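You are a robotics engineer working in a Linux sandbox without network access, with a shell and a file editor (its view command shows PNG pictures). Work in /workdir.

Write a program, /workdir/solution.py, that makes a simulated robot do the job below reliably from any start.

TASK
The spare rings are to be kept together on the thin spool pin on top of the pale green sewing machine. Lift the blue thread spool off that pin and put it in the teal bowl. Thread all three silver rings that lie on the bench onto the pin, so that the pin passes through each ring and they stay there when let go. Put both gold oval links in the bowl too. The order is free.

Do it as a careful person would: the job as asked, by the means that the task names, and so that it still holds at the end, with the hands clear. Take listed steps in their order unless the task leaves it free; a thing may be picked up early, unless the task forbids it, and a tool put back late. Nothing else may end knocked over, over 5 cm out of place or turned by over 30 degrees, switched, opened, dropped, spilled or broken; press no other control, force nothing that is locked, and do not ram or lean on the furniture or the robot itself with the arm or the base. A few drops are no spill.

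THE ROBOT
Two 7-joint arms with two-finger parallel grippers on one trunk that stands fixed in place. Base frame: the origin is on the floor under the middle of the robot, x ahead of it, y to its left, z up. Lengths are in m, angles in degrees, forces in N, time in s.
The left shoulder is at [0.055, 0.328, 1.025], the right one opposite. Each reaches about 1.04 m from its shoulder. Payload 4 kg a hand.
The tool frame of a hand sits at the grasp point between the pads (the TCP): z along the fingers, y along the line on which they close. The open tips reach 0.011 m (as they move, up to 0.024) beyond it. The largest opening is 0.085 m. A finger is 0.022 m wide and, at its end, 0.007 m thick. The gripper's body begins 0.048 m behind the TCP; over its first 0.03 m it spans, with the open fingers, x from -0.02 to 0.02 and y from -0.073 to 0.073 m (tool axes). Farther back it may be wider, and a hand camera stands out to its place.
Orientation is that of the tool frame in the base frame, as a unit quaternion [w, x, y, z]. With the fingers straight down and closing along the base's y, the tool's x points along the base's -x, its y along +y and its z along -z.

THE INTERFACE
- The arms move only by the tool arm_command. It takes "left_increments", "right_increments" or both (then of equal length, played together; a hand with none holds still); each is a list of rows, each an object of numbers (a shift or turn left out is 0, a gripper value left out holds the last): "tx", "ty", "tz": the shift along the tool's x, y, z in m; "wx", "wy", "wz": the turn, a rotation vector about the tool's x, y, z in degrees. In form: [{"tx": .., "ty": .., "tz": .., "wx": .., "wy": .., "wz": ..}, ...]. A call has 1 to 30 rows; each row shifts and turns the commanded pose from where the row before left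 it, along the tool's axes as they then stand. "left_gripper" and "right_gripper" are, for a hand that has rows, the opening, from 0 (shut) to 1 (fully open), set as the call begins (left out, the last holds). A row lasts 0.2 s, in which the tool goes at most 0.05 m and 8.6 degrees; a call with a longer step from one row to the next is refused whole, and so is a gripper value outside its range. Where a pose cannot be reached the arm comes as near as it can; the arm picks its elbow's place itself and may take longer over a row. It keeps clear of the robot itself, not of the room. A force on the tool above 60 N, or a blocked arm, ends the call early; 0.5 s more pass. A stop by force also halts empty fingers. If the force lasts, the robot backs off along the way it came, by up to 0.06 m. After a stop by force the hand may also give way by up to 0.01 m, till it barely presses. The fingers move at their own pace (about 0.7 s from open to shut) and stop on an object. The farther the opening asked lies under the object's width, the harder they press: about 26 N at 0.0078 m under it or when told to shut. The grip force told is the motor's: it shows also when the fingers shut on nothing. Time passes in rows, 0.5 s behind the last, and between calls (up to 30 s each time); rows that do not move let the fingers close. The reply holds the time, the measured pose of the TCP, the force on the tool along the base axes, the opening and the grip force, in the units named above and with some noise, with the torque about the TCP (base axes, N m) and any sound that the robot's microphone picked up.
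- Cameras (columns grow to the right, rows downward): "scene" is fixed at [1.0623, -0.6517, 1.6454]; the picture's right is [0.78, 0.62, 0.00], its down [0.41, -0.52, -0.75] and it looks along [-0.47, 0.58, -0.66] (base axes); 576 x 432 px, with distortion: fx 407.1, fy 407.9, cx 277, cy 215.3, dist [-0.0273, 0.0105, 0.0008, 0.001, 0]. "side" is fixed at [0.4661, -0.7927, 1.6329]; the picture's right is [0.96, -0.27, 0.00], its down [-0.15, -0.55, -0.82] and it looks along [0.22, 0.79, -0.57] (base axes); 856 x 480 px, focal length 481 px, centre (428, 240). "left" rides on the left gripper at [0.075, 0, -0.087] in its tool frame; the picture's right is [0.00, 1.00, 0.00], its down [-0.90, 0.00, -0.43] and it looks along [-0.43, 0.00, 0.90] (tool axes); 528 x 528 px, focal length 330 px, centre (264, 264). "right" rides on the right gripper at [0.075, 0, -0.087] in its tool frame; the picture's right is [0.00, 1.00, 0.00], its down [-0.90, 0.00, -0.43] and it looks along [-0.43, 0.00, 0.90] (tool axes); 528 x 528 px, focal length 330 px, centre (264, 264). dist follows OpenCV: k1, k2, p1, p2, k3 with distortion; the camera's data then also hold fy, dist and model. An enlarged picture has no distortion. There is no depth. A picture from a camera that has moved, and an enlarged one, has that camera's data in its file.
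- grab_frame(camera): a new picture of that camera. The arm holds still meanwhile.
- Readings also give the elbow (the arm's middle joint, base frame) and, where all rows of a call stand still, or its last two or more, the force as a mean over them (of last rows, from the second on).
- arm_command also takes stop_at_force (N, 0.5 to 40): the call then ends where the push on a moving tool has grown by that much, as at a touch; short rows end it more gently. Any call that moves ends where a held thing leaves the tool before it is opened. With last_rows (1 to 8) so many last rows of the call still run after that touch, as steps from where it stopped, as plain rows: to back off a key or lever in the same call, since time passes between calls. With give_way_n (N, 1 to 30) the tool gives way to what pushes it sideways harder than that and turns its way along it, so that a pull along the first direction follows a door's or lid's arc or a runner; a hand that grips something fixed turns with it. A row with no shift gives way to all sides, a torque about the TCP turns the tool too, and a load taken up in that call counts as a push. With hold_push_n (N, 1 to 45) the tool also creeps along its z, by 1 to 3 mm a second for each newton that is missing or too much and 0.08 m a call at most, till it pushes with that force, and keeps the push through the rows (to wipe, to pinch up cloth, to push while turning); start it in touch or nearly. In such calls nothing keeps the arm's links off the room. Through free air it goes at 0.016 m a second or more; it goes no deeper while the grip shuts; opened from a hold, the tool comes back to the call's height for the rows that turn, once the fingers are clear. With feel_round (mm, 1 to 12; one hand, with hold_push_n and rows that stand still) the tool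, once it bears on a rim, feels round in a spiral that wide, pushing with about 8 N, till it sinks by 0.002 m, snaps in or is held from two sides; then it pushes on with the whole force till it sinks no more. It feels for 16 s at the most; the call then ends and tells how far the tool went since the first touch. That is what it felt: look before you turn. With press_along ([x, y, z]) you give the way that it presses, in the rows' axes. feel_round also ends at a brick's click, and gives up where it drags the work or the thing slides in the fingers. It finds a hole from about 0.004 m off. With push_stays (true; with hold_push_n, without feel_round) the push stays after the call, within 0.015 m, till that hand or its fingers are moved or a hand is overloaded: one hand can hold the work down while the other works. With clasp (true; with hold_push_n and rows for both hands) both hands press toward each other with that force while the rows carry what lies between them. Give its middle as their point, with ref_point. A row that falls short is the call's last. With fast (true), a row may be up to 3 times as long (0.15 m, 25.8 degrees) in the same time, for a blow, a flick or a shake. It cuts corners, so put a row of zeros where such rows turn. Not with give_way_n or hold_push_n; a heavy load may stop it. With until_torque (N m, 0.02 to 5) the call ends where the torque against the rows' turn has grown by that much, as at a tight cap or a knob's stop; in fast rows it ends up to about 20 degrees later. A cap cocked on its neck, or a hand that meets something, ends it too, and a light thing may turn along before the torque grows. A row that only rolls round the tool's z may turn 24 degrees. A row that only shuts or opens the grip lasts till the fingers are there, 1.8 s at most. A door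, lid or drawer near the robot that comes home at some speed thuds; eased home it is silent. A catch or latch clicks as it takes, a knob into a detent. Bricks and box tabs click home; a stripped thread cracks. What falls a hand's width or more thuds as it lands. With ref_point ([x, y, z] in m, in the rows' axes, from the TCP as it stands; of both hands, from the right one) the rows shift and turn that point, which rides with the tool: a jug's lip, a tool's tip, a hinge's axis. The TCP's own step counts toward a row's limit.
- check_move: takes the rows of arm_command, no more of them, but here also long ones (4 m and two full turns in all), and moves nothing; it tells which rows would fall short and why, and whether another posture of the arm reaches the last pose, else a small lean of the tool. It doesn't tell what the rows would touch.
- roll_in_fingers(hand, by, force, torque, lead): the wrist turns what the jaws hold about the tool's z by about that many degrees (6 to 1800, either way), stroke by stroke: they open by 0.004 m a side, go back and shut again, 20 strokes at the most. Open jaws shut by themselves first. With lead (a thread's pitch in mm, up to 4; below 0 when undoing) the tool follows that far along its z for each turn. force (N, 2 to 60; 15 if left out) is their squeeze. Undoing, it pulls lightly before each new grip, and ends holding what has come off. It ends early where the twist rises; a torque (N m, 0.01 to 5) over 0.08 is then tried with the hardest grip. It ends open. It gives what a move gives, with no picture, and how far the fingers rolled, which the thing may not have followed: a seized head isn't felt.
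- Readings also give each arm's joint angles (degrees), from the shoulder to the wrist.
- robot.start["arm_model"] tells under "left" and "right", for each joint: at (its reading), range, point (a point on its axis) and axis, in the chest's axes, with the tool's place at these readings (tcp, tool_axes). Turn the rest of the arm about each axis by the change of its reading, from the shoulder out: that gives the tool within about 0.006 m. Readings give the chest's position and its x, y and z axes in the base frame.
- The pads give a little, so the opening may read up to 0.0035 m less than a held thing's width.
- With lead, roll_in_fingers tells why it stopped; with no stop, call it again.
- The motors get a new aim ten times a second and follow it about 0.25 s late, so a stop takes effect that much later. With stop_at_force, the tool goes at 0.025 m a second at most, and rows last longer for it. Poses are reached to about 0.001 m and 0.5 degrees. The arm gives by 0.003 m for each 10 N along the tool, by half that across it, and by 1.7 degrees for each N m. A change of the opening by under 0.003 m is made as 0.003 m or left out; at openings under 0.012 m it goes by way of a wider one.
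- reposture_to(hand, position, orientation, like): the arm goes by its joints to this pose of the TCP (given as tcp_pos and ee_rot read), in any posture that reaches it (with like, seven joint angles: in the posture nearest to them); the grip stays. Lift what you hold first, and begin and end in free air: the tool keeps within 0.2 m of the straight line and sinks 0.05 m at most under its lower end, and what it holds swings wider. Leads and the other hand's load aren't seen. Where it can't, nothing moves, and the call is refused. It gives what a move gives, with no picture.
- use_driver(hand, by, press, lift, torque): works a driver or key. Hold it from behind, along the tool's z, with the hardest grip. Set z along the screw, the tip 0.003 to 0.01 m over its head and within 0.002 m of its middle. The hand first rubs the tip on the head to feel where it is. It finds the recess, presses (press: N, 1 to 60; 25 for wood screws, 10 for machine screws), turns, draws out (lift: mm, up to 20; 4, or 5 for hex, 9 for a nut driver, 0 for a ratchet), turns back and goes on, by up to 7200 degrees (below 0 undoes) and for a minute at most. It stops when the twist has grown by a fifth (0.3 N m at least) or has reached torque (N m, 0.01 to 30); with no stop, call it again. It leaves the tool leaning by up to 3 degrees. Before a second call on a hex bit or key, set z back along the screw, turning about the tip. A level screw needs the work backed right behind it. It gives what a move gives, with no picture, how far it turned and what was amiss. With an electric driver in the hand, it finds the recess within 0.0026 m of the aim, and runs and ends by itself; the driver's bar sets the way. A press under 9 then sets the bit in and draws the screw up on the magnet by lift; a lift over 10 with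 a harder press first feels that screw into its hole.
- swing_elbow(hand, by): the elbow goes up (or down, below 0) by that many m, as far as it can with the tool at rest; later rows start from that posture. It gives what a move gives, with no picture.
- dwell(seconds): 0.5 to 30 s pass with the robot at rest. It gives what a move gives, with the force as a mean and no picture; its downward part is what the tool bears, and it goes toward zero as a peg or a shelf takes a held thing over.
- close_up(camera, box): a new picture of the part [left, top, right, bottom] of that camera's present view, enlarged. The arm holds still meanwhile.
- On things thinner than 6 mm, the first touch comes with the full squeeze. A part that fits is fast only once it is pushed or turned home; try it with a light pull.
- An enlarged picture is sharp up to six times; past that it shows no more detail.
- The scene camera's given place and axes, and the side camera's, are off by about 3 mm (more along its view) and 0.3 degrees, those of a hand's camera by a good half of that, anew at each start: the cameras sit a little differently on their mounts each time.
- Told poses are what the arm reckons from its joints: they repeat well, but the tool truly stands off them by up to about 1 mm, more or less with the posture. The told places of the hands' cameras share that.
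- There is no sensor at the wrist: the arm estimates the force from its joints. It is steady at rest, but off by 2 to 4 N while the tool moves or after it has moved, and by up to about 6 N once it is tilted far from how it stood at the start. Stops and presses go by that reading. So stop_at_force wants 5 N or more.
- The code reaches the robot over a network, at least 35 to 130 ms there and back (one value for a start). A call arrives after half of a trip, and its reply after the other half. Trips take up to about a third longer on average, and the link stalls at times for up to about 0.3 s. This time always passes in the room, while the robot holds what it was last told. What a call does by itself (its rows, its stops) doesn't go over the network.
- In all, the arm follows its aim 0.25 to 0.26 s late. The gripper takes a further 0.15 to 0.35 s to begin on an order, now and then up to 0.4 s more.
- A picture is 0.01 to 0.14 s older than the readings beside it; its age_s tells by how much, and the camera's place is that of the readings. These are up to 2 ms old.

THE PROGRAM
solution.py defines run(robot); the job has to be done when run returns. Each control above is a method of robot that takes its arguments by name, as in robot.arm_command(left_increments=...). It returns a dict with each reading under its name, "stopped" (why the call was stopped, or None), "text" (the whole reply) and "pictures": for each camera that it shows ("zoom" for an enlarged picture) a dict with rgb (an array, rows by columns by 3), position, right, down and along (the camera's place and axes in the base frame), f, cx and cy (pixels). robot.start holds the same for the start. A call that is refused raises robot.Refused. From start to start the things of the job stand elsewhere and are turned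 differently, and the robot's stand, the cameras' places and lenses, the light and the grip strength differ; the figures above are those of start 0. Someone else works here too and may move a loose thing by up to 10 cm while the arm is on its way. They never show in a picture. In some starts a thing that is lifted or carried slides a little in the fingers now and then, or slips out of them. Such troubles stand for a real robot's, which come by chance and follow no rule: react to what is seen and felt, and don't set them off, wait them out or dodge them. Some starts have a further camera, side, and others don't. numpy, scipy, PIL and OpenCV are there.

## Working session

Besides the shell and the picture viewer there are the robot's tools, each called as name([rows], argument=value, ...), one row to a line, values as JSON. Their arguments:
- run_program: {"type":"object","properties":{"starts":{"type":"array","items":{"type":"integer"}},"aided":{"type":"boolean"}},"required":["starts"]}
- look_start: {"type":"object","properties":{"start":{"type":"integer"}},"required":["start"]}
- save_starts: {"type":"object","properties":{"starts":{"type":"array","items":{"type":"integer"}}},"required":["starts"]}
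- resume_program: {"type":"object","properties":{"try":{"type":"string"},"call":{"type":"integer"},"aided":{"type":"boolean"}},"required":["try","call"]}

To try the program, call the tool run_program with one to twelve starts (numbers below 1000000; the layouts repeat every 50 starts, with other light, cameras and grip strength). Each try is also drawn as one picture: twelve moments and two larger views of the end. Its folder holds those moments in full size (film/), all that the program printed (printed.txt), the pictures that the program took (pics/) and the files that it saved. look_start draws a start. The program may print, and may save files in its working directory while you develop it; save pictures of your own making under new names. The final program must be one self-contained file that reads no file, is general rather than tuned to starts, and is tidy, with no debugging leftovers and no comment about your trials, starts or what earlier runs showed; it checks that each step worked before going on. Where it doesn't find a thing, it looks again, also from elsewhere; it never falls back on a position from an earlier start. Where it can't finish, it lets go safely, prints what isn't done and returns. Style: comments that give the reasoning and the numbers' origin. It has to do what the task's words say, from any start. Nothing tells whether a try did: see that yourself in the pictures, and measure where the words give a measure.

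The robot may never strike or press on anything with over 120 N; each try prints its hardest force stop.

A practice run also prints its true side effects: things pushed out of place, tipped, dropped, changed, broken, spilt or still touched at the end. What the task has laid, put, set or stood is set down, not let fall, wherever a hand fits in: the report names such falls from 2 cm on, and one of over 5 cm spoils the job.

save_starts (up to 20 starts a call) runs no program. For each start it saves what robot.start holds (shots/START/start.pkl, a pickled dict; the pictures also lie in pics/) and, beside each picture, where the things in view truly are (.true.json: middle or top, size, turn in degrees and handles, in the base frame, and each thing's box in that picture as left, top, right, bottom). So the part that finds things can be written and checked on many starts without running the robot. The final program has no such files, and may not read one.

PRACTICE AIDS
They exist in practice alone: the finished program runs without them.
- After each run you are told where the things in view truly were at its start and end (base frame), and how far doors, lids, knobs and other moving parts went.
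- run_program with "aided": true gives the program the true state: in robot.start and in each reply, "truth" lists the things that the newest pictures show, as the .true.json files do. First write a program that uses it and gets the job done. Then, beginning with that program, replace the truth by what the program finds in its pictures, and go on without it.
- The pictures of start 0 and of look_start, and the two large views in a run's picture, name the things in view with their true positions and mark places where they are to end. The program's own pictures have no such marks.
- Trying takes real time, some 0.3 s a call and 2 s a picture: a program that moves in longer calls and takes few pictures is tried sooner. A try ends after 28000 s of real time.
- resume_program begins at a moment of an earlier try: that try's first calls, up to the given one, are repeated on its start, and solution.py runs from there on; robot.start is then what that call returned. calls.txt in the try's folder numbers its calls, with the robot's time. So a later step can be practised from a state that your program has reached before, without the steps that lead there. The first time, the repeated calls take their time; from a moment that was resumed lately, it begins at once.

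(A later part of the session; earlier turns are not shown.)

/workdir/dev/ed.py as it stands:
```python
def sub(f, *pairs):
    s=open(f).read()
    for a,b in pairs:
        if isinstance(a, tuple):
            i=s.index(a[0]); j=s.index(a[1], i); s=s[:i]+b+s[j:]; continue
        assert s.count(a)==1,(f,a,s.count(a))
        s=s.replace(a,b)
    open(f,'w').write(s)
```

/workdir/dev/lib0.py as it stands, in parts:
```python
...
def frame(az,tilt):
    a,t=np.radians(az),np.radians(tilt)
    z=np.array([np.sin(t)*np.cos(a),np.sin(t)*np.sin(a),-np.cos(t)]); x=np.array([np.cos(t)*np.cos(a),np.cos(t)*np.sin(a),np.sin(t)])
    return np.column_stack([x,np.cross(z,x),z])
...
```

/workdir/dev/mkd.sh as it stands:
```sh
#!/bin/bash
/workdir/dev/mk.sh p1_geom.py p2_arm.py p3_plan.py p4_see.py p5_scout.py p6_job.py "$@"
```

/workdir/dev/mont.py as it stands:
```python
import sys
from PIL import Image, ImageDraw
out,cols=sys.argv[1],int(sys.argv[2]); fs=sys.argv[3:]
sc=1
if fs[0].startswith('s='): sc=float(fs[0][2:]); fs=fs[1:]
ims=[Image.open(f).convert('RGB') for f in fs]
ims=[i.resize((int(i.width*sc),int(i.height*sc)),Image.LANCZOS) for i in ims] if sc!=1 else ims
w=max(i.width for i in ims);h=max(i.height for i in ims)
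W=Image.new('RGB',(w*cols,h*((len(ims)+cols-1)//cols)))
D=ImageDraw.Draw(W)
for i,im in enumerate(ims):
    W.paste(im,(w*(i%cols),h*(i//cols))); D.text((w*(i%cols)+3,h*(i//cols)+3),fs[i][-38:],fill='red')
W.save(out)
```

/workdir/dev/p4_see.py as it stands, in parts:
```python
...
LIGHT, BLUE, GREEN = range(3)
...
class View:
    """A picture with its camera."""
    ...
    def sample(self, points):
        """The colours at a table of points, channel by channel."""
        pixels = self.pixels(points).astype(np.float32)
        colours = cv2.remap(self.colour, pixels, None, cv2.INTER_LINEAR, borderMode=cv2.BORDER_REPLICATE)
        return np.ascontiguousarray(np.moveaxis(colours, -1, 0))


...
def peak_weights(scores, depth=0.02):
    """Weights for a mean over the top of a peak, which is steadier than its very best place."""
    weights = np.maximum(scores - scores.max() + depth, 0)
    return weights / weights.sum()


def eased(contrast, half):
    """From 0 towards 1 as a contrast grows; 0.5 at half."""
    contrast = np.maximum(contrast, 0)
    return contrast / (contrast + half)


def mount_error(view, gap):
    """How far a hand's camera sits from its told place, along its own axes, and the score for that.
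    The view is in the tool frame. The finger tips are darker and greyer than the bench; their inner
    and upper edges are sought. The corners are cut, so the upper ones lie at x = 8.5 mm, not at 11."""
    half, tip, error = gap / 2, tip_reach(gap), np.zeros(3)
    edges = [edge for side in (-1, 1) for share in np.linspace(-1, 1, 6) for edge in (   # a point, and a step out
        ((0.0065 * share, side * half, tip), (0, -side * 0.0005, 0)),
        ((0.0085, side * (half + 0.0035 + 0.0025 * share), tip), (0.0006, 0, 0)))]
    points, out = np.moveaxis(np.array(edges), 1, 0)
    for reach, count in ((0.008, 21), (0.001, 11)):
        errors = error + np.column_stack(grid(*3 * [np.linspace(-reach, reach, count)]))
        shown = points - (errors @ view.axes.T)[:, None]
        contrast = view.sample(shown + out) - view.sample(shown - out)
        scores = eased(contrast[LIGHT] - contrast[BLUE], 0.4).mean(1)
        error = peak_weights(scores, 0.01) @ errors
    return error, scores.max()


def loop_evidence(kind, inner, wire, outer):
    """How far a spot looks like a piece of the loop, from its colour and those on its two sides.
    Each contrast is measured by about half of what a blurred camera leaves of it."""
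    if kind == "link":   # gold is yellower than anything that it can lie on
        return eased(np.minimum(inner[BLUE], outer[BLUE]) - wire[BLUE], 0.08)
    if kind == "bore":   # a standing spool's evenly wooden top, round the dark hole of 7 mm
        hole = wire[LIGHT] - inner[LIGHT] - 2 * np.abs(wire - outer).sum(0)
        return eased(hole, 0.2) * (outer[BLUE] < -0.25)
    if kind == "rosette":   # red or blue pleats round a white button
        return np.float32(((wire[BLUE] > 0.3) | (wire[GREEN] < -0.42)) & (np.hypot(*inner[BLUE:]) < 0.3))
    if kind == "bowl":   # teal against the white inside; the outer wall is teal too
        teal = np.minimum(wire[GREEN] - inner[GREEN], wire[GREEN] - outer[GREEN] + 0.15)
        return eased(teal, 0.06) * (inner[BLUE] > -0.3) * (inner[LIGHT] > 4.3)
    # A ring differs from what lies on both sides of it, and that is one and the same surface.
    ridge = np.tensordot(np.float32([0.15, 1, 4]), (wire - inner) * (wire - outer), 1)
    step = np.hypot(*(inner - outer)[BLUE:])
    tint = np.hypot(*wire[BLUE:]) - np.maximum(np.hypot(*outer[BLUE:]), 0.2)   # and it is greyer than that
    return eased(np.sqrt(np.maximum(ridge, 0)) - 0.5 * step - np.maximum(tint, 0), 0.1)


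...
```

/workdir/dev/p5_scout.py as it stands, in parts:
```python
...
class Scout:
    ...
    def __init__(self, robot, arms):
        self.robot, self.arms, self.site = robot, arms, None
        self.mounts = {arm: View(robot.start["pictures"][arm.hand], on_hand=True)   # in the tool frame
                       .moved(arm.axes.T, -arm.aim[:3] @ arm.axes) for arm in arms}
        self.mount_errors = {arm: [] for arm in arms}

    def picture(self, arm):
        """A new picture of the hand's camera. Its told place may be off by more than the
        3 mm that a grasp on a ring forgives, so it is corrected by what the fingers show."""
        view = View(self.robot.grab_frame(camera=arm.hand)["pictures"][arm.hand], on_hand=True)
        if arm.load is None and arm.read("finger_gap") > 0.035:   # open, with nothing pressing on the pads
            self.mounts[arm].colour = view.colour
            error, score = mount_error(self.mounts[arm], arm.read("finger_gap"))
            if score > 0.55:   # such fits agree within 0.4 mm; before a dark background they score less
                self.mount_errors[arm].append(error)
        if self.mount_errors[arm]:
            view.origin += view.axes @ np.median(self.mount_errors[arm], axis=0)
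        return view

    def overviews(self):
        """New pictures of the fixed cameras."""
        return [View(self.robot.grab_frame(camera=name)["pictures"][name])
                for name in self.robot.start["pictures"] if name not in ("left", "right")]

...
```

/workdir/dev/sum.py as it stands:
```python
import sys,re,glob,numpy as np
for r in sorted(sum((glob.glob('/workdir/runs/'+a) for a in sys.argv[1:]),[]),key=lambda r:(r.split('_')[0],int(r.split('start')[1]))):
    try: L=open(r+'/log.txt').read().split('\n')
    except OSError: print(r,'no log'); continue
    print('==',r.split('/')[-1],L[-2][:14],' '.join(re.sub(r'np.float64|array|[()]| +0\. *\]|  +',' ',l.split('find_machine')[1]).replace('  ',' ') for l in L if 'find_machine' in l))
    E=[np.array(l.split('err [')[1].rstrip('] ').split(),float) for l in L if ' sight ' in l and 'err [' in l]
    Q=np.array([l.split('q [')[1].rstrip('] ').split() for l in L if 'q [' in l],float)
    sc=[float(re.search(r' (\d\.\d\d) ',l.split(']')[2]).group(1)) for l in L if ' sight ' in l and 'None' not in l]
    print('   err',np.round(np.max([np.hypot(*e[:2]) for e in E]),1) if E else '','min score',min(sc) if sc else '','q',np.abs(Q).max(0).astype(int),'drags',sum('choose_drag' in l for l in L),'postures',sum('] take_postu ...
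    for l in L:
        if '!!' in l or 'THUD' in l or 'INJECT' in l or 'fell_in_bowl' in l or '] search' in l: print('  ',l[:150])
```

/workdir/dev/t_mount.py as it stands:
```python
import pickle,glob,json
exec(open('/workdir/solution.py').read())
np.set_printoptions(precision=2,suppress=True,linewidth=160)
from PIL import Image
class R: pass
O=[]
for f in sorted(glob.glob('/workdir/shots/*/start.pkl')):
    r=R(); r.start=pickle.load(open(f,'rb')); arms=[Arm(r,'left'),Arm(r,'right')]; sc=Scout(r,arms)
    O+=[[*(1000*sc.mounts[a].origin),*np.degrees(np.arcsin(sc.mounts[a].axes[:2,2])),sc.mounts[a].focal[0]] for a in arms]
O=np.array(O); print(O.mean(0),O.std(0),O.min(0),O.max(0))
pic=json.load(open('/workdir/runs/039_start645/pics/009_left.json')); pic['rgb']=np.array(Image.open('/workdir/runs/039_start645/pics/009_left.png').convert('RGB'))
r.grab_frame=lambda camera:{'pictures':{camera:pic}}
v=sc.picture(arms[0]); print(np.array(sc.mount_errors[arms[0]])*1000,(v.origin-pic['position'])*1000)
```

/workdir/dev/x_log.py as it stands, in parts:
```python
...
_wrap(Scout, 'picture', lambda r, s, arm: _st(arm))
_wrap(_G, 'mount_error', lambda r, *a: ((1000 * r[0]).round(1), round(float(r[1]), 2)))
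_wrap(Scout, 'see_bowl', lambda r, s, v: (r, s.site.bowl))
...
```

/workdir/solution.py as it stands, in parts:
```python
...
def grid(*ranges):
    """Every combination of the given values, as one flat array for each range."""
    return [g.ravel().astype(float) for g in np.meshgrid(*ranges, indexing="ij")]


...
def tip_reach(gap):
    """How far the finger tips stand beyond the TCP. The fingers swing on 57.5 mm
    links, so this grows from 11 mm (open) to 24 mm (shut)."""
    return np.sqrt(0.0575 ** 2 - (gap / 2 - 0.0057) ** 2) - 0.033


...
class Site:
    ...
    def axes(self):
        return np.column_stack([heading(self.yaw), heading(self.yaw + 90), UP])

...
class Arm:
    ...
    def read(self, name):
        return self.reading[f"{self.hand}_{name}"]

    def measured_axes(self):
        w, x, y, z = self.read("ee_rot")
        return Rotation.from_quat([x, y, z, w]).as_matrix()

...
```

```bash
cd /workdir/dev; python3 - <<'EOF'
import sys; sys.path.insert(0,'/workdir/dev')
from ed import sub
sub('p4_see.py',
(('def mount_error(','def loop_evidence'),'''def camera_place(view, gap):
    """Where a hand's camera truly sits, and the score for that, from a view in the tool frame.
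    The finger tips are darker and greyer than the bench; their inner and upper edges are
    sought. The corners are cut, so the upper ones lie at x = 8.5 mm and not at 11."""
    half, tip, error = gap / 2, tip_reach(gap), np.zeros(3)
    edges = [edge for side in (-1, 1) for share in np.linspace(-1, 1, 6) for edge in (   # a point, and a step out
        ((0.0065 * share, side * half, tip), (0, -side * 0.0005, 0)),
        ((0.0085, side * (half + 0.0035 + 0.0025 * share), tip), (0.0006, 0, 0)))]
    points, out = np.moveaxis(np.array(edges), 1, 0)
    for reach, count in ((0.008, 21), (0.001, 11)):
        errors = error + np.column_stack(grid(*3 * [np.linspace(-reach, reach, count)])) @ view.axes.T
        contrast = view.sample(points + out - errors[:, None]) - view.sample(points - out - errors[:, None])
        scores = eased(contrast[LIGHT] - contrast[BLUE], 0.4).mean(1)
        error = peak_weights(scores, 0.01) @ errors
    return view.origin + error, scores.max()


'''))
sub('p5_scout.py',
('self.mount_errors = {arm: [] for arm in arms}','self.camera_places = {arm: [] for arm in arms}'),
(('        """A new picture of the hand\'s camera.','    def overviews'),'''        """A new picture of the hand's camera. Its told place may be off by more than the
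        3 mm that a grasp on a ring forgives, so it is placed by what it shows of the fingers."""
        view = View(self.robot.grab_frame(camera=arm.hand)["pictures"][arm.hand], on_hand=True)
        mount, places, gap = self.mounts[arm], self.camera_places[arm], arm.read("finger_gap")
        if arm.load is None and gap > 0.035:   # open, with nothing pressing on the pads
            mount.colour = view.colour
            place, score = camera_place(mount, gap)
            if score > 0.55:   # such fits agree within 0.4 mm; before a dark background they score less
                places.append(place)
        if places:
            view.origin = arm.read("tcp_pos") + arm.measured_axes() @ np.median(places, axis=0)
        return view

'''))
sub('x_log.py',("'mount_error'","'camera_place'"))
sub('t_mount.py',("sc.mount_errors","sc.camera_places"))
EOF
./mkd.sh; python3 t_mount.py; awk 'length>120{print FNR": "length}' ../solution.py; ./mkd.sh x_log.py
```

```text
[ 75.08  -0.05 -87.53 -25.48   0.   330.4 ] [0.69 0.64 0.43 0.06 0.07 0.  ] [ 73.8   -1.3  -88.3  -25.66  -0.2  330.4 ] [ 76.3    1.3  -86.8  -25.33   0.16 330.4 ]
[[ 74.31   1.34 -81.65]] [-222.28  189.74  116.7 ]
```

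run_program(starts=[645,283], aided=true)

```text
start 645: the program ran to its end; ended at 368 s after 162 calls; force stops 0; side effects: none; picture: runs/043_start645/film.png
truly, at the start (base frame, m): thread spool middle [0.885, 0.0, 1.092], turned -90.0 degrees; bowl middle [0.678, 0.258, 0.831], turned -106.0 degrees; harness ring middle [0.79, -0.174, 0.803], turned 156.0 degrees; spool pin top [0.885, 0.0, 1.07], turned -90.0 degrees; harness ring middle [0.838, -0.289, 0.803], turned -31.0 degrees; harness ring middle [0.564, -0.02, 0.803], turned -147.0 degrees; hook link middle [0.595, -0.142, 0.802], turned 98.0 degrees; hook link middle [0.63, 0.078, 0.802], turned 56.0 degrees
truly, at the end (base frame, m): thread spool middle [0.669, 0.265, 0.828], turned -121.0 degrees; bowl middle [0.678, 0.258, 0.831], turned -106.0 degrees; harness ring middle [0.881, 0.002, 1.079], turned -93.0 degrees; spool pin top [0.885, 0.0, 1.07], turned -90.0 degrees; harness ring middle [0.884, 0.0, 1.085], turned -2.0 degrees; harness ring middle [0.885, 0.0, 1.073], turned -126.0 degrees; hook link middle [0.678, 0.254, 0.806], turned -127.0 degrees; hook link middle [0.679, 0.254, 0.811], turned 57.0 degrees
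truly, parts that move: sewing machine start button slides from 0 (shut) to 3 (open) mm: -0 at the start, -0 to -0 on the way, -0 at the end; ribbon drawer slides from 0 (shut) to 340 (open) mm: 0 at the start, 0 to 0 on the way, 0 at the end; presser foot lifter slides from 0 (shut) to 30 (open) mm: 0.3 at the start, 0.3 to 0.3 on the way, 0.3 at the end; sewing machine hand wheel turns from 0 (shut) to 360 (open) degrees: -0 at the start, -0 to -0 on the way, -0 at the end; bells drawer slides from 0 (shut) to 120 (open) mm: 0 at the start, 0 to 0 on the way, 0 at the end
link: it slipped out of the fingers
spool: it slipped out of the fingers
ring: it slipped out of the fingers
ring: it slipped out of the fingers
ring: it slipped out of the fingers
Done: spool and links in the bowl, rings on the pin.

start 283: the program ran to its end; ended at 276 s after 117 calls; force stops 0; side effects: none; picture: runs/043_start283/film.png
truly, at the start (base frame, m): thread spool middle [0.885, -0.05, 1.092], turned -90.0 degrees; bowl middle [0.604, 0.304, 0.831], turned -90.0 degrees; harness ring middle [0.837, -0.241, 0.803], turned -146.0 degrees; spool pin top [0.885, -0.05, 1.07], turned -90.0 degrees; harness ring middle [0.739, -0.04, 0.803], turned -8.0 degrees; harness ring middle [0.547, 0.013, 0.803], turned -9.0 degrees; hook link middle [0.634, -0.103, 0.802], turned -21.0 degrees; hook link middle [0.56, 0.139, 0.802], turned 41.0 degrees
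truly, at the end (base frame, m): thread spool middle [0.599, 0.303, 0.828], turned -23.0 degrees; bowl middle [0.604, 0.304, 0.831], turned -90.0 degrees; harness ring middle [0.881, -0.051, 1.079], turned -137.0 degrees; spool pin top [0.885, -0.05, 1.07], turned -90.0 degrees; harness ring middle [0.88, -0.053, 1.073], turned -15.0 degrees; harness ring middle [0.883, -0.051, 1.085], turned -5.0 degrees; hook link middle [0.603, 0.301, 0.806], turned 73.0 degrees; hook link middle [0.61, 0.309, 0.811], turned 79.0 degrees
truly, parts that move: sewing machine start button slides from 0 (shut) to 3 (open) mm: -0 at the start, -0 to -0 on the way, -0 at the end; ribbon drawer slides from 0 (shut) to 340 (open) mm: 0 at the start, 0 to 0 on the way, 0 at the end; presser foot lifter slides from 0 (shut) to 30 (open) mm: 0.3 at the start, 0.3 to 0.3 on the way, 0.3 at the end; sewing machine hand wheel turns from 0 (shut) to 360 (open) degrees: -0 at the start, -0 to -0 on the way, -0 at the end; bells drawer slides from 0 (shut) to 120 (open) mm: 0 at the start, 0 to 0 on the way, 0 at the end
Done: spool and links in the bowl, rings on the pin.
```

```bash
cd /workdir/dev; python3 sum.py '043*' | cut -c1-150; grep -h -E ' sight ' ../runs/043_*/log.txt | sed 's/.*sight//' | cut -c1-80 | awk 'NR%2==0'; grep -h 'set_gap 0.0310' ../runs/043_*/log.txt | awk '{printf "%s ",$NF}'
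```

```text
== 043_start283 [275.9 #117]      [ 0.8831, -0.0509, ,  0.5 ,  0.7     [ 0.8897, -0.0512, ,  -0.6 ,  0.78 
   err 1.4 min score 0.86 q [112  79  80 132  83 106 167] drags 0 postures 4
   [ 55.0 #18] search ('link', None)
== 043_start645 [367.9 #162]      [ 0.881 , -0.0057, ,  0.2 ,  0.76     [ 0.8899, -0.0021, ,  -0.4 ,  0.78 
   err 1.5 min score 0.86 q [112  61  80 128  67 106 167] drags 0 postures 2
   [ 90.8 #36] !! move Lost it slipped out of the fingers [0.6234 0.1097 0.8538]
   [ 95.5 #37] search ('link', (array([0.6234, 0.1097, 0.8538]), True))
   [158.6 #62]    THUD
   [160.1 #63] !! move Lost it slipped out of the fingers [0.648  0.1196 0.9004]
   [160.1 #63] search ('spool', (array([0.648 , 0.1196, 0.9004]), False))
   [240.6 #101] !! move Lost it slipped out of the fingers [ 0.7512 -0.1163  0.8693]
   [240.6 #101] search ('ring', (array([ 0.7512, -0.1163,  0.8693]), True))
   [258.3 #111]    THUD
   [259.8 #112] !! move Lost it slipped out of the fingers [ 0.7163 -0.0399  1.0029]
   [259.8 #112] search ('ring', (array([ 0.7163, -0.0399,  1.0029]), False))
   [286.4 #123]    THUD
   [287.9 #124] !! move Lost it slipped out of the fingers [ 0.757  -0.0007  1.1168]
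   [287.9 #124] search ('ring', (array([ 0.757 , -0.0007,  1.1168]), False))
 link [ 0.634 -0.103  0.802] yaw 159 0.89 err [-0.3 -0.3 -0. ]
 link [0.56  0.139 0.802] yaw 41 0.88 err [ 0.3  0.  -0. ]
 spool [ 0.884 -0.051  1.093] up 1.00 err [-0.8 -0.5  0.5]
 ring [ 0.74  -0.039  0.803] up 0.87 err [1.3 0.6 0. ]
 ring [ 0.838 -0.24   0.803] up 0.87 err [ 0.9  0.9 -0. ]
 ring [0.548 0.014 0.803] up 0.87 err [ 0.8  0.8 -0. ]
 link [ 0.595 -0.142  0.802] yaw 98 0.88 err [-0.1 -0.3 -0. ]
 link [0.63  0.078 0.802] yaw 56 0.88 err [-0.1  0.1  0. ]
 link [0.623 0.079 0.802] yaw 155 0.88 err [ 0.3 -0.3 -0. ]
 spool [ 0.884 -0.     1.093] up 1.00 err [-0.9 -0.2  0.5]
 spool [0.61  0.087 0.816] yaw 10 0.90 err [-0.9 -0.1  0. ]
 ring [ 0.564 -0.02   0.803] up 0.87 err [-0.4  0.3 -0. ]
 ring [ 0.791 -0.174  0.803] up 0.87 err [ 0.8 -0.   0. ]
 ring [ 0.839 -0.289  0.803] up 0.87 err [ 0.8 -0.3 -0. ]
 ring [ 0.737 -0.153  0.803] up 0.87 
 ring [ 0.757 -0.139  0.803] up 0.87 
 ring [0.718 0.031 0.803] up 0.87 
0.0416 0.0413 0.0413 0.0408 0.0413 0.0415 0.0408 0.0413 0.0408 
```

```bash
cd /workdir/dev; ./mkd.sh; cp ../solution.py final_v2.py; cp p*.py old/w8/; awk 'length>120{print FNR": "length}' ../solution.py; grep -c -i -E 'log\.txt|truth|Proxy' ../solution.py; md5sum ../solution.py
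```

```text
0
05e11e0c1d5d3f8314f5f082906b1e5e  ../solution.py
```

run_program(starts=[656,657,658,659,660,661,662,663,664,665,666,667])

```text
start 656: the program ran to its end; ended at 277 s after 123 calls; force stops 0; side effects: none; picture: runs/044_start656/film.png
truly, at the start (base frame, m): thread spool middle [0.885, -0.05, 1.092], turned -90.0 degrees; bowl middle [0.63, 0.247, 0.831], turned 114.0 degrees; harness ring middle [0.537, -0.233, 0.803], turned -166.0 degrees; spool pin top [0.885, -0.05, 1.07], turned -90.0 degrees; harness ring middle [0.838, -0.322, 0.803], turned -3.0 degrees; harness ring middle [0.57, 0.015, 0.803], turned 98.0 degrees; hook link middle [0.59, 0.089, 0.802], turned -94.0 degrees; hook link middle [0.658, 0.055, 0.802], turned -124.0 degrees
truly, at the end (base frame, m): thread spool middle [0.626, 0.247, 0.828], turned -31.0 degrees; bowl middle [0.63, 0.247, 0.831], turned 114.0 degrees; harness ring middle [0.884, -0.051, 1.085], turned -24.0 degrees; spool pin top [0.885, -0.05, 1.07], turned -90.0 degrees; harness ring middle [0.883, -0.052, 1.079], turned 16.0 degrees; harness ring middle [0.884, -0.051, 1.073], turned 92.0 degrees; hook link middle [0.632, 0.254, 0.811], turned -105.0 degrees; hook link middle [0.63, 0.25, 0.806], turned -106.0 degrees
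truly, parts that move: sewing machine start button slides from 0 (shut) to 3 (open) mm: -0 at the start, -0 to -0 on the way, -0 at the end; sewing machine hand wheel turns from 0 (shut) to 360 (open) degrees: -0 at the start, -0 to -0 on the way, -0 at the end; ribbon drawer slides from 0 (shut) to 340 (open) mm: 0 at the start, 0 to 0 on the way, 0 at the end; presser foot lifter slides from 0 (shut) to 30 (open) mm: 0.3 at the start, 0.3 to 0.3 on the way, 0.3 at the end; bells drawer slides from 0 (shut) to 120 (open) mm: 0 at the start, 0 to 0 on the way, 0 at the end
ring: it slipped out of the fingers
Done: spool and links in the bowl, rings on the pin.

start 657: the program ran to its end; ended at 250 s after 105 calls; force stops 0; side effects: none; picture: runs/044_start657/film.png
truly, at the start (base frame, m): thread spool middle [0.885, 0.0, 1.092], turned -90.0 degrees; bowl middle [0.7, 0.079, 0.831], turned -121.0 degrees; harness ring middle [0.533, -0.232, 0.803], turned -40.0 degrees; spool pin top [0.885, 0.0, 1.07], turned -90.0 degrees; harness ring middle [0.889, -0.187, 0.803], turned -179.0 degrees; harness ring middle [0.611, -0.057, 0.803], turned -116.0 degrees; hook link middle [0.533, -0.112, 0.802], turned -175.0 degrees; hook link middle [0.577, 0.176, 0.802], turned 66.0 degrees
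truly, at the end (base frame, m): thread spool middle [0.709, 0.072, 0.828], turned -125.0 degrees; bowl middle [0.7, 0.079, 0.831], turned -121.0 degrees; harness ring middle [0.885, -0.001, 1.079], turned -10.0 degrees; spool pin top [0.885, 0.0, 1.07], turned -90.0 degrees; harness ring middle [0.885, -0.002, 1.085], turned -168.0 degrees; harness ring middle [0.885, -0.001, 1.073], turned -102.0 degrees; hook link middle [0.697, 0.076, 0.806], turned -132.0 degrees; hook link middle [0.697, 0.077, 0.811], turned 42.0 degrees
truly, parts that move: sewing machine start button slides from 0 (shut) to 3 (open) mm: -0 at the start, -0 to -0 on the way, -0 at the end; sewing machine hand wheel turns from 0 (shut) to 360 (open) degrees: -0 at the start, -0 to -0 on the way, -0 at the end; ribbon drawer slides from 0 (shut) to 340 (open) mm: 0 at the start, 0 to 0 on the way, 0 at the end; presser foot lifter slides from 0 (shut) to 30 (open) mm: 0.3 at the start, 0.3 to 0.3 on the way, 0.3 at the end; bells drawer slides from 0 (shut) to 120 (open) mm: 0 at the start, 0 to 0 on the way, 0 at the end
Done: spool and links in the bowl, rings on the pin.

start 658: the program ran to its end; ended at 278 s after 109 calls; force stops 0; side effects: none; picture: runs/044_start658/film.png
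truly, at the start (base frame, m): thread spool middle [0.885, -0.05, 1.092], turned -90.0 degrees; bowl middle [0.611, 0.213, 0.831], turned 106.0 degrees; harness ring middle [0.664, -0.139, 0.803], turned -85.0 degrees; spool pin top [0.885, -0.05, 1.07], turned -90.0 degrees; harness ring middle [0.791, -0.28, 0.803], turned -135.0 degrees; harness ring middle [0.552, -0.171, 0.803], turned -31.0 degrees; hook link middle [0.655, 0.075, 0.802], turned -112.0 degrees; hook link middle [0.743, 0.281, 0.802], turned -100.0 degrees
truly, at the end (base frame, m): thread spool middle [0.616, 0.204, 0.828], turned -141.0 degrees; bowl middle [0.611, 0.213, 0.831], turned 106.0 degrees; harness ring middle [0.883, -0.051, 1.079], turned -84.0 degrees; spool pin top [0.885, -0.05, 1.07], turned -90.0 degrees; harness ring middle [0.884, -0.05, 1.085], turned -100.0 degrees; harness ring middle [0.883, -0.048, 1.073], turned 9.0 degrees; hook link middle [0.612, 0.216, 0.806], turned -90.0 degrees; hook link middle [0.61, 0.214, 0.811], turned 132.0 degrees
truly, parts that move: sewing machine start button slides from 0 (shut) to 3 (open) mm: -0 at the start, -0 to -0 on the way, -0 at the end; sewing machine hand wheel turns from 0 (shut) to 360 (open) degrees: -0 at the start, -0 to -0 on the way, -0 at the end; ribbon drawer slides from 0 (shut) to 340 (open) mm: 0 at the start, 0 to 0 on the way, 0 at the end; presser foot lifter slides from 0 (shut) to 30 (open) mm: 0.3 at the start, 0.3 to 0.3 on the way, 0.3 at the end; bells drawer slides from 0 (shut) to 120 (open) mm: 0 at the start, 0 to 0 on the way, 0 at the end
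Done: spool and links in the bowl, rings on the pin.

start 659: the program ran to its end; ended at 285 s after 115 calls; force stops 0; side effects: none; picture: runs/044_start659/film.png
truly, at the start (base frame, m): thread spool middle [0.885, -0.05, 1.092], turned -90.0 degrees; bowl middle [0.606, 0.256, 0.831], turned -54.0 degrees; harness ring middle [0.741, -0.05, 0.803], turned 13.0 degrees; spool pin top [0.885, -0.05, 1.07], turned -90.0 degrees; harness ring middle [0.815, -0.208, 0.803], turned 7.0 degrees; harness ring middle [0.552, 0.037, 0.803], turned -137.0 degrees; hook link middle [0.586, 0.136, 0.802], turned 179.0 degrees; hook link middle [0.535, -0.102, 0.802], turned -116.0 degrees
truly, at the end (base frame, m): thread spool middle [0.603, 0.258, 0.828], turned -25.0 degrees; bowl middle [0.606, 0.256, 0.831], turned -54.0 degrees; harness ring middle [0.883, -0.049, 1.073], turned 9.0 degrees; spool pin top [0.885, -0.05, 1.07], turned -90.0 degrees; harness ring middle [0.886, -0.049, 1.085], turned 7.0 degrees; harness ring middle [0.887, -0.048, 1.079], turned -146.0 degrees; hook link middle [0.606, 0.258, 0.811], turned 129.0 degrees; hook link middle [0.606, 0.259, 0.806], turned -103.0 degrees
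truly, parts that move: sewing machine start button slides from 0 (shut) to 3 (open) mm: -0 at the start, -0 to -0 on the way, -0 at the end; sewing machine hand wheel turns from 0 (shut) to 360 (open) degrees: -0 at the start, -0 to -0 on the way, -0 at the end; ribbon drawer slides from 0 (shut) to 340 (open) mm: 0 at the start, 0 to 0 on the way, 0 at the end; presser foot lifter slides from 0 (shut) to 30 (open) mm: 0.3 at the start, 0.3 to 0.3 on the way, 0.3 at the end; hutch lamp switch turns from 0 (shut) to 50 (open) degrees: 50 at the start, 50 to 50 on the way, 50 at the end; bells drawer slides from 0 (shut) to 120 (open) mm: 0 at the start, 0 to 0 on the way, 0 at the end
link: it is not where it was seen
Done: spool and links in the bowl, rings on the pin.

start 660: the program ran to its end; ended at 553 s after 209 calls; force stops 0; side effects: hook link on the floor; picture: runs/044_start660/film.png
truly, at the start (base frame, m): thread spool middle [0.885, -0.05, 1.092], turned -90.0 degrees; bowl middle [0.588, 0.193, 0.831], turned 127.0 degrees; harness ring middle [0.526, -0.108, 0.803], turned 131.0 degrees; spool pin top [0.885, -0.05, 1.07], turned -90.0 degrees; harness ring middle [0.528, -0.221, 0.803], turned -106.0 degrees; harness ring middle [0.556, 0.044, 0.803], turned 33.0 degrees; hook link middle [0.751, -0.013, 0.802], turned 155.0 degrees; hook link middle [0.694, 0.054, 0.802], turned -74.0 degrees
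truly, at the end (base frame, m): 
truly, parts that move: sewing machine start button slides from 0 (shut) to 3 (open) mm: -0 at the start, -0 to -0 on the way, -0 at the end; ribbon drawer slides from 0 (shut) to 340 (open) mm: 0 at the start, 0 to 0 on the way, 0 at the end; presser foot lifter slides from 0 (shut) to 30 (open) mm: 0.3 at the start, 0.3 to 0.3 on the way, 0.3 at the end; sewing machine hand wheel turns from 0 (shut) to 360 (open) degrees: -0 at the start, -0 to -0 on the way, -0 at the end
link: it slipped out of the fingers
ring: it slipped out of the fingers
ring: it slipped out of the fingers
Not done: 1 link(s) not in the bowl

start 661: the program ran to its end; ended at 297 s after 116 calls; force stops 0; side effects: none; picture: runs/044_start661/film.png
truly, at the start (base frame, m): thread spool middle [0.935, 0.0, 1.092], turned -90.0 degrees; bowl middle [0.715, 0.247, 0.831], turned -71.0 degrees; harness ring middle [0.812, -0.161, 0.803], turned -14.0 degrees; spool pin top [0.935, 0.0, 1.07], turned -90.0 degrees; harness ring middle [0.949, -0.246, 0.803], turned 154.0 degrees; harness ring middle [0.689, -0.094, 0.803], turned 17.0 degrees; hook link middle [0.724, 0.129, 0.802], turned 162.0 degrees; hook link middle [0.615, 0.078, 0.802], turned 101.0 degrees
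truly, at the end (base frame, m): thread spool middle [0.715, 0.248, 0.828], turned -40.0 degrees; bowl middle [0.715, 0.247, 0.831], turned -71.0 degrees; harness ring middle [0.932, -0.001, 1.079], turned -2.0 degrees; spool pin top [0.935, 0.0, 1.07], turned -90.0 degrees; harness ring middle [0.935, 0.002, 1.085], turned 168.0 degrees; harness ring middle [0.932, 0.002, 1.073], turned 29.0 degrees; hook link middle [0.714, 0.249, 0.811], turned 127.0 degrees; hook link middle [0.714, 0.247, 0.806], turned 127.0 degrees
truly, parts that move: sewing machine start button slides from 0 (shut) to 3 (open) mm: -0 at the start, -0 to -0 on the way, -0 at the end; sewing machine hand wheel turns from 0 (shut) to 360 (open) degrees: -0 at the start, -0 to -0 on the way, -0 at the end; ribbon drawer slides from 0 (shut) to 340 (open) mm: 0 at the start, 0 to 0 on the way, 0 at the end; presser foot lifter slides from 0 (shut) to 30 (open) mm: 0.3 at the start, 0.3 to 0.3 on the way, 0.3 at the end; bells drawer slides from 0 (shut) to 120 (open) mm: 0 at the start, 0 to 0 on the way, 0 at the end
Done: spool and links in the bowl, rings on the pin.

start 662: the program ran to its end; ended at 269 s after 111 calls; force stops 0; side effects: none; picture: runs/044_start662/film.png
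truly, at the start (base frame, m): thread spool middle [0.885, 0.0, 1.092], turned -90.0 degrees; bowl middle [0.591, 0.331, 0.831], turned -99.0 degrees; harness ring middle [0.637, -0.082, 0.803], turned 115.0 degrees; spool pin top [0.885, 0.0, 1.07], turned -90.0 degrees; harness ring middle [0.835, -0.381, 0.803], turned -11.0 degrees; harness ring middle [0.769, -0.168, 0.803], turned 170.0 degrees; hook link middle [0.539, -0.098, 0.802], turned -30.0 degrees; hook link middle [0.544, 0.162, 0.802], turned -154.0 degrees
truly, at the end (base frame, m): thread spool middle [0.593, 0.331, 0.828], turned -11.0 degrees; bowl middle [0.591, 0.331, 0.831], turned -99.0 degrees; harness ring middle [0.884, -0.001, 1.073], turned 114.0 degrees; spool pin top [0.885, 0.0, 1.07], turned -90.0 degrees; harness ring middle [0.883, -0.002, 1.085], turned 14.0 degrees; harness ring middle [0.884, -0.001, 1.079], turned 178.0 degrees; hook link middle [0.592, 0.326, 0.806], turned 75.0 degrees; hook link middle [0.585, 0.331, 0.81], turned -110.0 degrees
truly, parts that move: sewing machine start button slides from 0 (shut) to 3 (open) mm: -0 at the start, -0 to -0 on the way, -0 at the end; presser foot lifter slides from 0 (shut) to 30 (open) mm: 0.3 at the start, 0.3 to 0.3 on the way, 0.3 at the end; sewing machine hand wheel turns from 0 (shut) to 360 (open) degrees: -0 at the start, -0 to -0 on the way, -0 at the end; ribbon drawer slides from 0 (shut) to 340 (open) mm: 0 at the start, 0 to 0 on the way, 0 at the end; bells drawer slides from 0 (shut) to 120 (open) mm: 0 at the start, 0 to 0 on the way, 0 at the end
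link: it slipped out of the fingers just over its place
Done: spool and links in the bowl, rings on the pin.

start 663: the program ran to its end; ended at 294 s after 112 calls; force stops 0; side effects: none; picture: runs/044_start663/film.png
truly, at the start (base frame, m): thread spool middle [0.935, -0.05, 1.092], turned -90.0 degrees; bowl middle [0.729, 0.299, 0.831], turned -78.0 degrees; harness ring middle [0.587, -0.084, 0.803], turned 178.0 degrees; spool pin top [0.935, -0.05, 1.07], turned -90.0 degrees; harness ring middle [0.922, -0.297, 0.803], turned -96.0 degrees; harness ring middle [0.611, -0.178, 0.803], turned 57.0 degrees; hook link middle [0.704, -0.267, 0.802], turned 118.0 degrees; hook link middle [0.596, 0.189, 0.802], turned 36.0 degrees
truly, at the end (base frame, m): thread spool middle [0.741, 0.3, 0.828], turned -49.0 degrees; bowl middle [0.729, 0.299, 0.831], turned -78.0 degrees; harness ring middle [0.934, -0.045, 1.073], turned -154.0 degrees; spool pin top [0.935, -0.05, 1.07], turned -90.0 degrees; harness ring middle [0.934, -0.045, 1.085], turned -81.0 degrees; harness ring middle [0.934, -0.047, 1.079], turned 90.0 degrees; hook link middle [0.729, 0.294, 0.806], turned -120.0 degrees; hook link middle [0.725, 0.297, 0.811], turned 56.0 degrees
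truly, parts that move: sewing machine start button slides from 0 (shut) to 3 (open) mm: -0 at the start, -0 to -0 on the way, -0 at the end; sewing machine hand wheel turns from 0 (shut) to 360 (open) degrees: -0 at the start, -0 to -0 on the way, -0 at the end; ribbon drawer slides from 0 (shut) to 340 (open) mm: 0 at the start, 0 to 0 on the way, 0 at the end; presser foot lifter slides from 0 (shut) to 30 (open) mm: 0.3 at the start, 0.3 to 0.3 on the way, 0.3 at the end; bells drawer slides from 0 (shut) to 120 (open) mm: 0 at the start, 0 to 0 on the way, 0 at the end
Done: spool and links in the bowl, rings on the pin.

start 664: the program ran to its end; ended at 259 s after 116 calls; force stops 0; side effects: none; picture: runs/044_start664/film.png
truly, at the start (base frame, m): thread spool middle [0.935, 0.0, 1.092], turned -90.0 degrees; bowl middle [0.658, 0.301, 0.831], turned 177.0 degrees; harness ring middle [0.79, 0.02, 0.803], turned 160.0 degrees; spool pin top [0.935, 0.0, 1.07], turned -90.0 degrees; harness ring middle [0.826, -0.204, 0.803], turned 174.0 degrees; harness ring middle [0.643, 0.016, 0.803], turned 150.0 degrees; hook link middle [0.752, -0.122, 0.802], turned 149.0 degrees; hook link middle [0.716, 0.196, 0.802], turned -1.0 degrees
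truly, at the end (base frame, m): thread spool middle [0.658, 0.302, 0.828], turned -18.0 degrees; bowl middle [0.658, 0.301, 0.831], turned 177.0 degrees; harness ring middle [0.934, -0.003, 1.073], turned 154.0 degrees; spool pin top [0.935, 0.0, 1.07], turned -90.0 degrees; harness ring middle [0.934, 0.0, 1.085], turned -175.0 degrees; harness ring middle [0.933, 0.001, 1.079], turned 140.0 degrees; hook link middle [0.656, 0.299, 0.806], turned -107.0 degrees; hook link middle [0.657, 0.297, 0.811], turned 72.0 degrees
truly, parts that move: sewing machine start button slides from 0 (shut) to 3 (open) mm: -0 at the start, -0 to -0 on the way, -0 at the end; sewing machine hand wheel turns from 0 (shut) to 360 (open) degrees: -0 at the start, -0 to -0 on the way, -0 at the end; ribbon drawer slides from 0 (shut) to 340 (open) mm: 0 at the start, 0 to 0 on the way, 0 at the end; presser foot lifter slides from 0 (shut) to 30 (open) mm: 0.3 at the start, 0.3 to 0.3 on the way, 0.3 at the end; bells drawer slides from 0 (shut) to 120 (open) mm: 0 at the start, 0 to 0 on the way, 0 at the end
Done: spool and links in the bowl, rings on the pin.

start 665: the program ran to its end; ended at 299 s after 117 calls; force stops 0; side effects: none; picture: runs/044_start665/film.png
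truly, at the start (base frame, m): thread spool middle [0.885, -0.1, 1.092], turned -90.0 degrees; bowl middle [0.617, 0.248, 0.831], turned -100.0 degrees; harness ring middle [0.61, -0.308, 0.803], turned 104.0 degrees; spool pin top [0.885, -0.1, 1.07], turned -90.0 degrees; harness ring middle [0.836, -0.346, 0.803], turned 116.0 degrees; harness ring middle [0.704, -0.286, 0.803], turned -121.0 degrees; hook link middle [0.737, 0.011, 0.802], turned -69.0 degrees; hook link middle [0.589, 0.097, 0.802], turned 115.0 degrees
truly, at the end (base frame, m): thread spool middle [0.616, 0.251, 0.828], turned -21.0 degrees; bowl middle [0.617, 0.248, 0.831], turned -100.0 degrees; harness ring middle [0.885, -0.101, 1.073], turned 88.0 degrees; spool pin top [0.885, -0.1, 1.07], turned -90.0 degrees; harness ring middle [0.885, -0.1, 1.085], turned 132.0 degrees; harness ring middle [0.884, -0.101, 1.079], turned -109.0 degrees; hook link middle [0.618, 0.245, 0.806], turned 66.0 degrees; hook link middle [0.618, 0.246, 0.811], turned -111.0 degrees
truly, parts that move: sewing machine start button slides from 0 (shut) to 3 (open) mm: -0 at the start, -0 to -0 on the way, -0 at the end; presser foot lifter slides from 0 (shut) to 30 (open) mm: 0.3 at the start, 0.3 to 0.3 on the way, 0.3 at the end; ribbon drawer slides from 0 (shut) to 340 (open) mm: 0 at the start, 0 to 0 on the way, 0 at the end; sewing machine hand wheel turns from 0 (shut) to 360 (open) degrees: -0 at the start, -0 to -0 on the way, -0 at the end; bells drawer slides from 0 (shut) to 120 (open) mm: 0 at the start, 0 to 0 on the way, 0 at the end
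Done: spool and links in the bowl, rings on the pin.

start 666: the program ran to its end; ended at 244 s after 102 calls; force stops 0; side effects: none; picture: runs/044_start666/film.png
truly, at the start (base frame, m): thread spool middle [0.885, 0.0, 1.092], turned -90.0 degrees; bowl middle [0.689, 0.312, 0.831], turned -120.0 degrees; harness ring middle [0.877, -0.188, 0.803], turned -177.0 degrees; spool pin top [0.885, 0.0, 1.07], turned -90.0 degrees; harness ring middle [0.819, -0.143, 0.803], turned -9.0 degrees; harness ring middle [0.531, -0.161, 0.803], turned -176.0 degrees; hook link middle [0.634, -0.142, 0.802], turned -63.0 degrees; hook link middle [0.603, 0.094, 0.802], turned 10.0 degrees
truly, at the end (base frame, m): thread spool middle [0.689, 0.312, 0.828], turned -46.0 degrees; bowl middle [0.689, 0.312, 0.831], turned -120.0 degrees; harness ring middle [0.877, -0.002, 1.078], turned -149.0 degrees; spool pin top [0.885, 0.0, 1.07], turned -90.0 degrees; harness ring middle [0.88, -0.001, 1.085], turned -42.0 degrees; harness ring middle [0.886, -0.001, 1.073], turned -152.0 degrees; hook link middle [0.686, 0.312, 0.806], turned 45.0 degrees; hook link middle [0.686, 0.311, 0.811], turned 43.0 degrees
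truly, parts that move: sewing machine start button slides from 0 (shut) to 3 (open) mm: -0 at the start, -0 to -0 on the way, -0 at the end; sewing machine hand wheel turns from 0 (shut) to 360 (open) degrees: -0 at the start, -0 to -0 on the way, -0 at the end; ribbon drawer slides from 0 (shut) to 340 (open) mm: 0 at the start, 0 to 0 on the way, 0 at the end; presser foot lifter slides from 0 (shut) to 30 (open) mm: 0.3 at the start, 0.3 to 0.3 on the way, 0.3 at the end; bells drawer slides from 0 (shut) to 120 (open) mm: 0 at the start, 0 to 0 on the way, 0 at the end
Done: spool and links in the bowl, rings on the pin.

start 667: the program ran to its end; ended at 282 s after 115 calls; force stops 0; side effects: none; picture: runs/044_start667/film.png
truly, at the start (base frame, m): thread spool middle [0.885, -0.1, 1.092], turned -90.0 degrees; bowl middle [0.679, 0.154, 0.831], turned 43.0 degrees; harness ring middle [0.687, 0.0, 0.803], turned -3.0 degrees; spool pin top [0.885, -0.1, 1.07], turned -90.0 degrees; harness ring middle [0.804, -0.311, 0.803], turned 138.0 degrees; harness ring middle [0.694, -0.213, 0.803], turned 3.0 degrees; hook link middle [0.714, -0.295, 0.802], turned -14.0 degrees; hook link middle [0.549, -0.081, 0.802], turned -48.0 degrees
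truly, at the end (base frame, m): thread spool middle [0.682, 0.159, 0.828], turned -132.0 degrees; bowl middle [0.679, 0.154, 0.831], turned 43.0 degrees; harness ring middle [0.882, -0.099, 1.073], turned -15.0 degrees; spool pin top [0.885, -0.1, 1.07], turned -90.0 degrees; harness ring middle [0.884, -0.1, 1.079], turned 152.0 degrees; harness ring middle [0.88, -0.101, 1.085], turned -20.0 degrees; hook link middle [0.682, 0.157, 0.811], turned 53.0 degrees; hook link middle [0.677, 0.158, 0.806], turned -46.0 degrees
truly, parts that move: sewing machine start button slides from 0 (shut) to 3 (open) mm: -0 at the start, -0 to -0 on the way, -0 at the end; ribbon drawer slides from 0 (shut) to 340 (open) mm: 0 at the start, 0 to 0 on the way, 0 at the end; presser foot lifter slides from 0 (shut) to 30 (open) mm: 0.3 at the start, 0.3 to 0.3 on the way, 0.3 at the end; sewing machine hand wheel turns from 0 (shut) to 360 (open) degrees: -0 at the start, -0 to -0 on the way, -0 at the end; bells drawer slides from 0 (shut) to 120 (open) mm: 0 at the start, 0 to 0 on the way, 0 at the end
ring: it slipped out of the fingers
Done: spool and links in the bowl, rings on the pin.
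```

```bash
cd /workdir/runs; grep -B9 -A4 -m1 dwell 044_start660/calls.txt | awk '{printf "%s:%s:%s ", $1,$2,substr($4,1,4)}'; ls 044_start660/pics | grep png | head -16 | tr '\n' ' '; cat > ../solution.py <<'EOF'
def run(robot):
    print("\n".join(l for l in robot.start["text"].split("\n") if any(k in l for k in ("tcp", "rot", "gap", "heard", "stopped"))))
    for _ in range(3):
        r = robot.grab_frame(camera="scene")
        print([(t["name"], t.get("centre")) for t in r.get("truth", []) if "link" in t["name"]], [l for l in robot.dwell(seconds=0.5)["text"].split("\n") if "heard" in l])
EOF
```

```text
19:63.1:grab 20:65.1:arm_ 21:65.1:grab 22:66.9:arm_ 23:68.7:arm_ 24:70.6:arm_ 25:74.7:arm_ 26:74.8:grab 27:77.6:arm_ 28:79.1:dwel 29:84.1:arm_ 30:91.0:arm_ 31:91.1:grab 32:93.3:arm_ 000_left.png 000_right.png 000_scene.png 000_side.png 009_left.png 013_right.png 015_right.png 016_scene.png 017_side.png 020_right.png 026_left.png 028_left.png 035_left.png 042_left.png 044_left.png 046_left.png 
```

View /workdir/runs/044_start660/film.png

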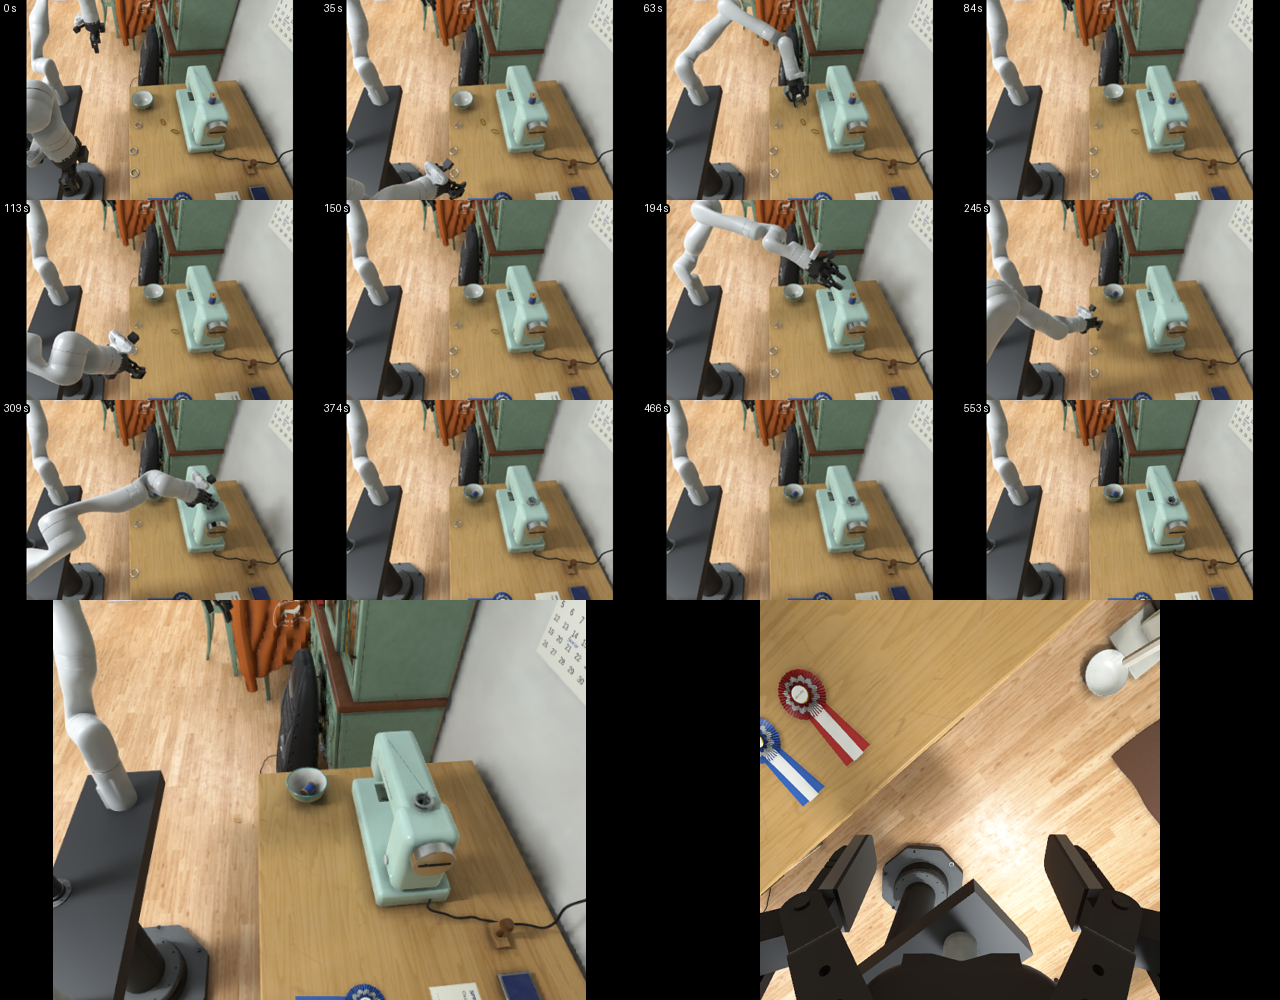

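resume_program(try="044_start660", call=27, aided=true)

```text
start 660: the program ran to its end; ended at 81 s after 6 calls; force stops 0; side effects: hook link on the floor; picture: runs/045_start660/film.png
truly, at the start (base frame, m): thread spool middle [0.885, -0.05, 1.092], turned -90.0 degrees; bowl middle [0.588, 0.193, 0.831], turned 127.0 degrees; harness ring middle [0.526, -0.108, 0.803], turned 131.0 degrees; spool pin top [0.885, -0.05, 1.07], turned -90.0 degrees; harness ring middle [0.528, -0.221, 0.803], turned -106.0 degrees; harness ring middle [0.556, 0.044, 0.803], turned 33.0 degrees; hook link middle [0.751, -0.013, 0.802], turned 155.0 degrees; hook link middle [0.694, 0.054, 0.802], turned -74.0 degrees
truly, at the end (base frame, m): 
truly, parts that move: sewing machine start button slides from 0 (shut) to 3 (open) mm: -0 at the start, -0 to -0 on the way, -0 at the end; ribbon drawer slides from 0 (shut) to 340 (open) mm: 0 at the start, 0 to 0 on the way, 0 at the end; presser foot lifter slides from 0 (shut) to 30 (open) mm: 0.3 at the start, 0.3 to 0.3 on the way, 0.3 at the end; sewing machine hand wheel turns from 0 (shut) to 360 (open) degrees: -0 at the start, -0 to -0 on the way, -0 at the end
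left_tcp_pos: [0.5863, 0.1528, 0.9232]
left_ee_rot: [0.171, 0.687, -0.686, 0.171]
left_finger_gap: 0.0151
right_tcp_pos: [0.4276, -0.6387, 1.2]
right_ee_rot: [0.036, 0.935, -0.34, 0.098]
right_finger_gap: 0.0851
heard: thud
stopped in row 8 (left hand): the held thing left the tool; the commanded pose is now the measured one
[('hook link', [0.751, -0.013, 0.802]), ('hook link', [0.424, 0.117, 0.491])] ['heard: thud, thud']
[('hook link', [0.751, -0.013, 0.802]), ('hook link', [0.325, 0.82, 0.004])] []
[] []
```

```bash
cd /workdir/runs/044_start660/pics; python3 ../../../dev/mont.py /tmp/m.png 3 s=0.7 028_left.png 035_left.png 042_left.png; cat 035_left.json
```

```text
{"position": [0.5866, 0.2735, 1.0365], "right": [-1.0, -0.0016, -0.0006], "down": [-0.0016, 0.999, -0.0443], "along": [0.0007, -0.0443, -0.999], "f": 330.4, "cx": 264.0, "cy": 264.0, "age_s": 0.04}
```

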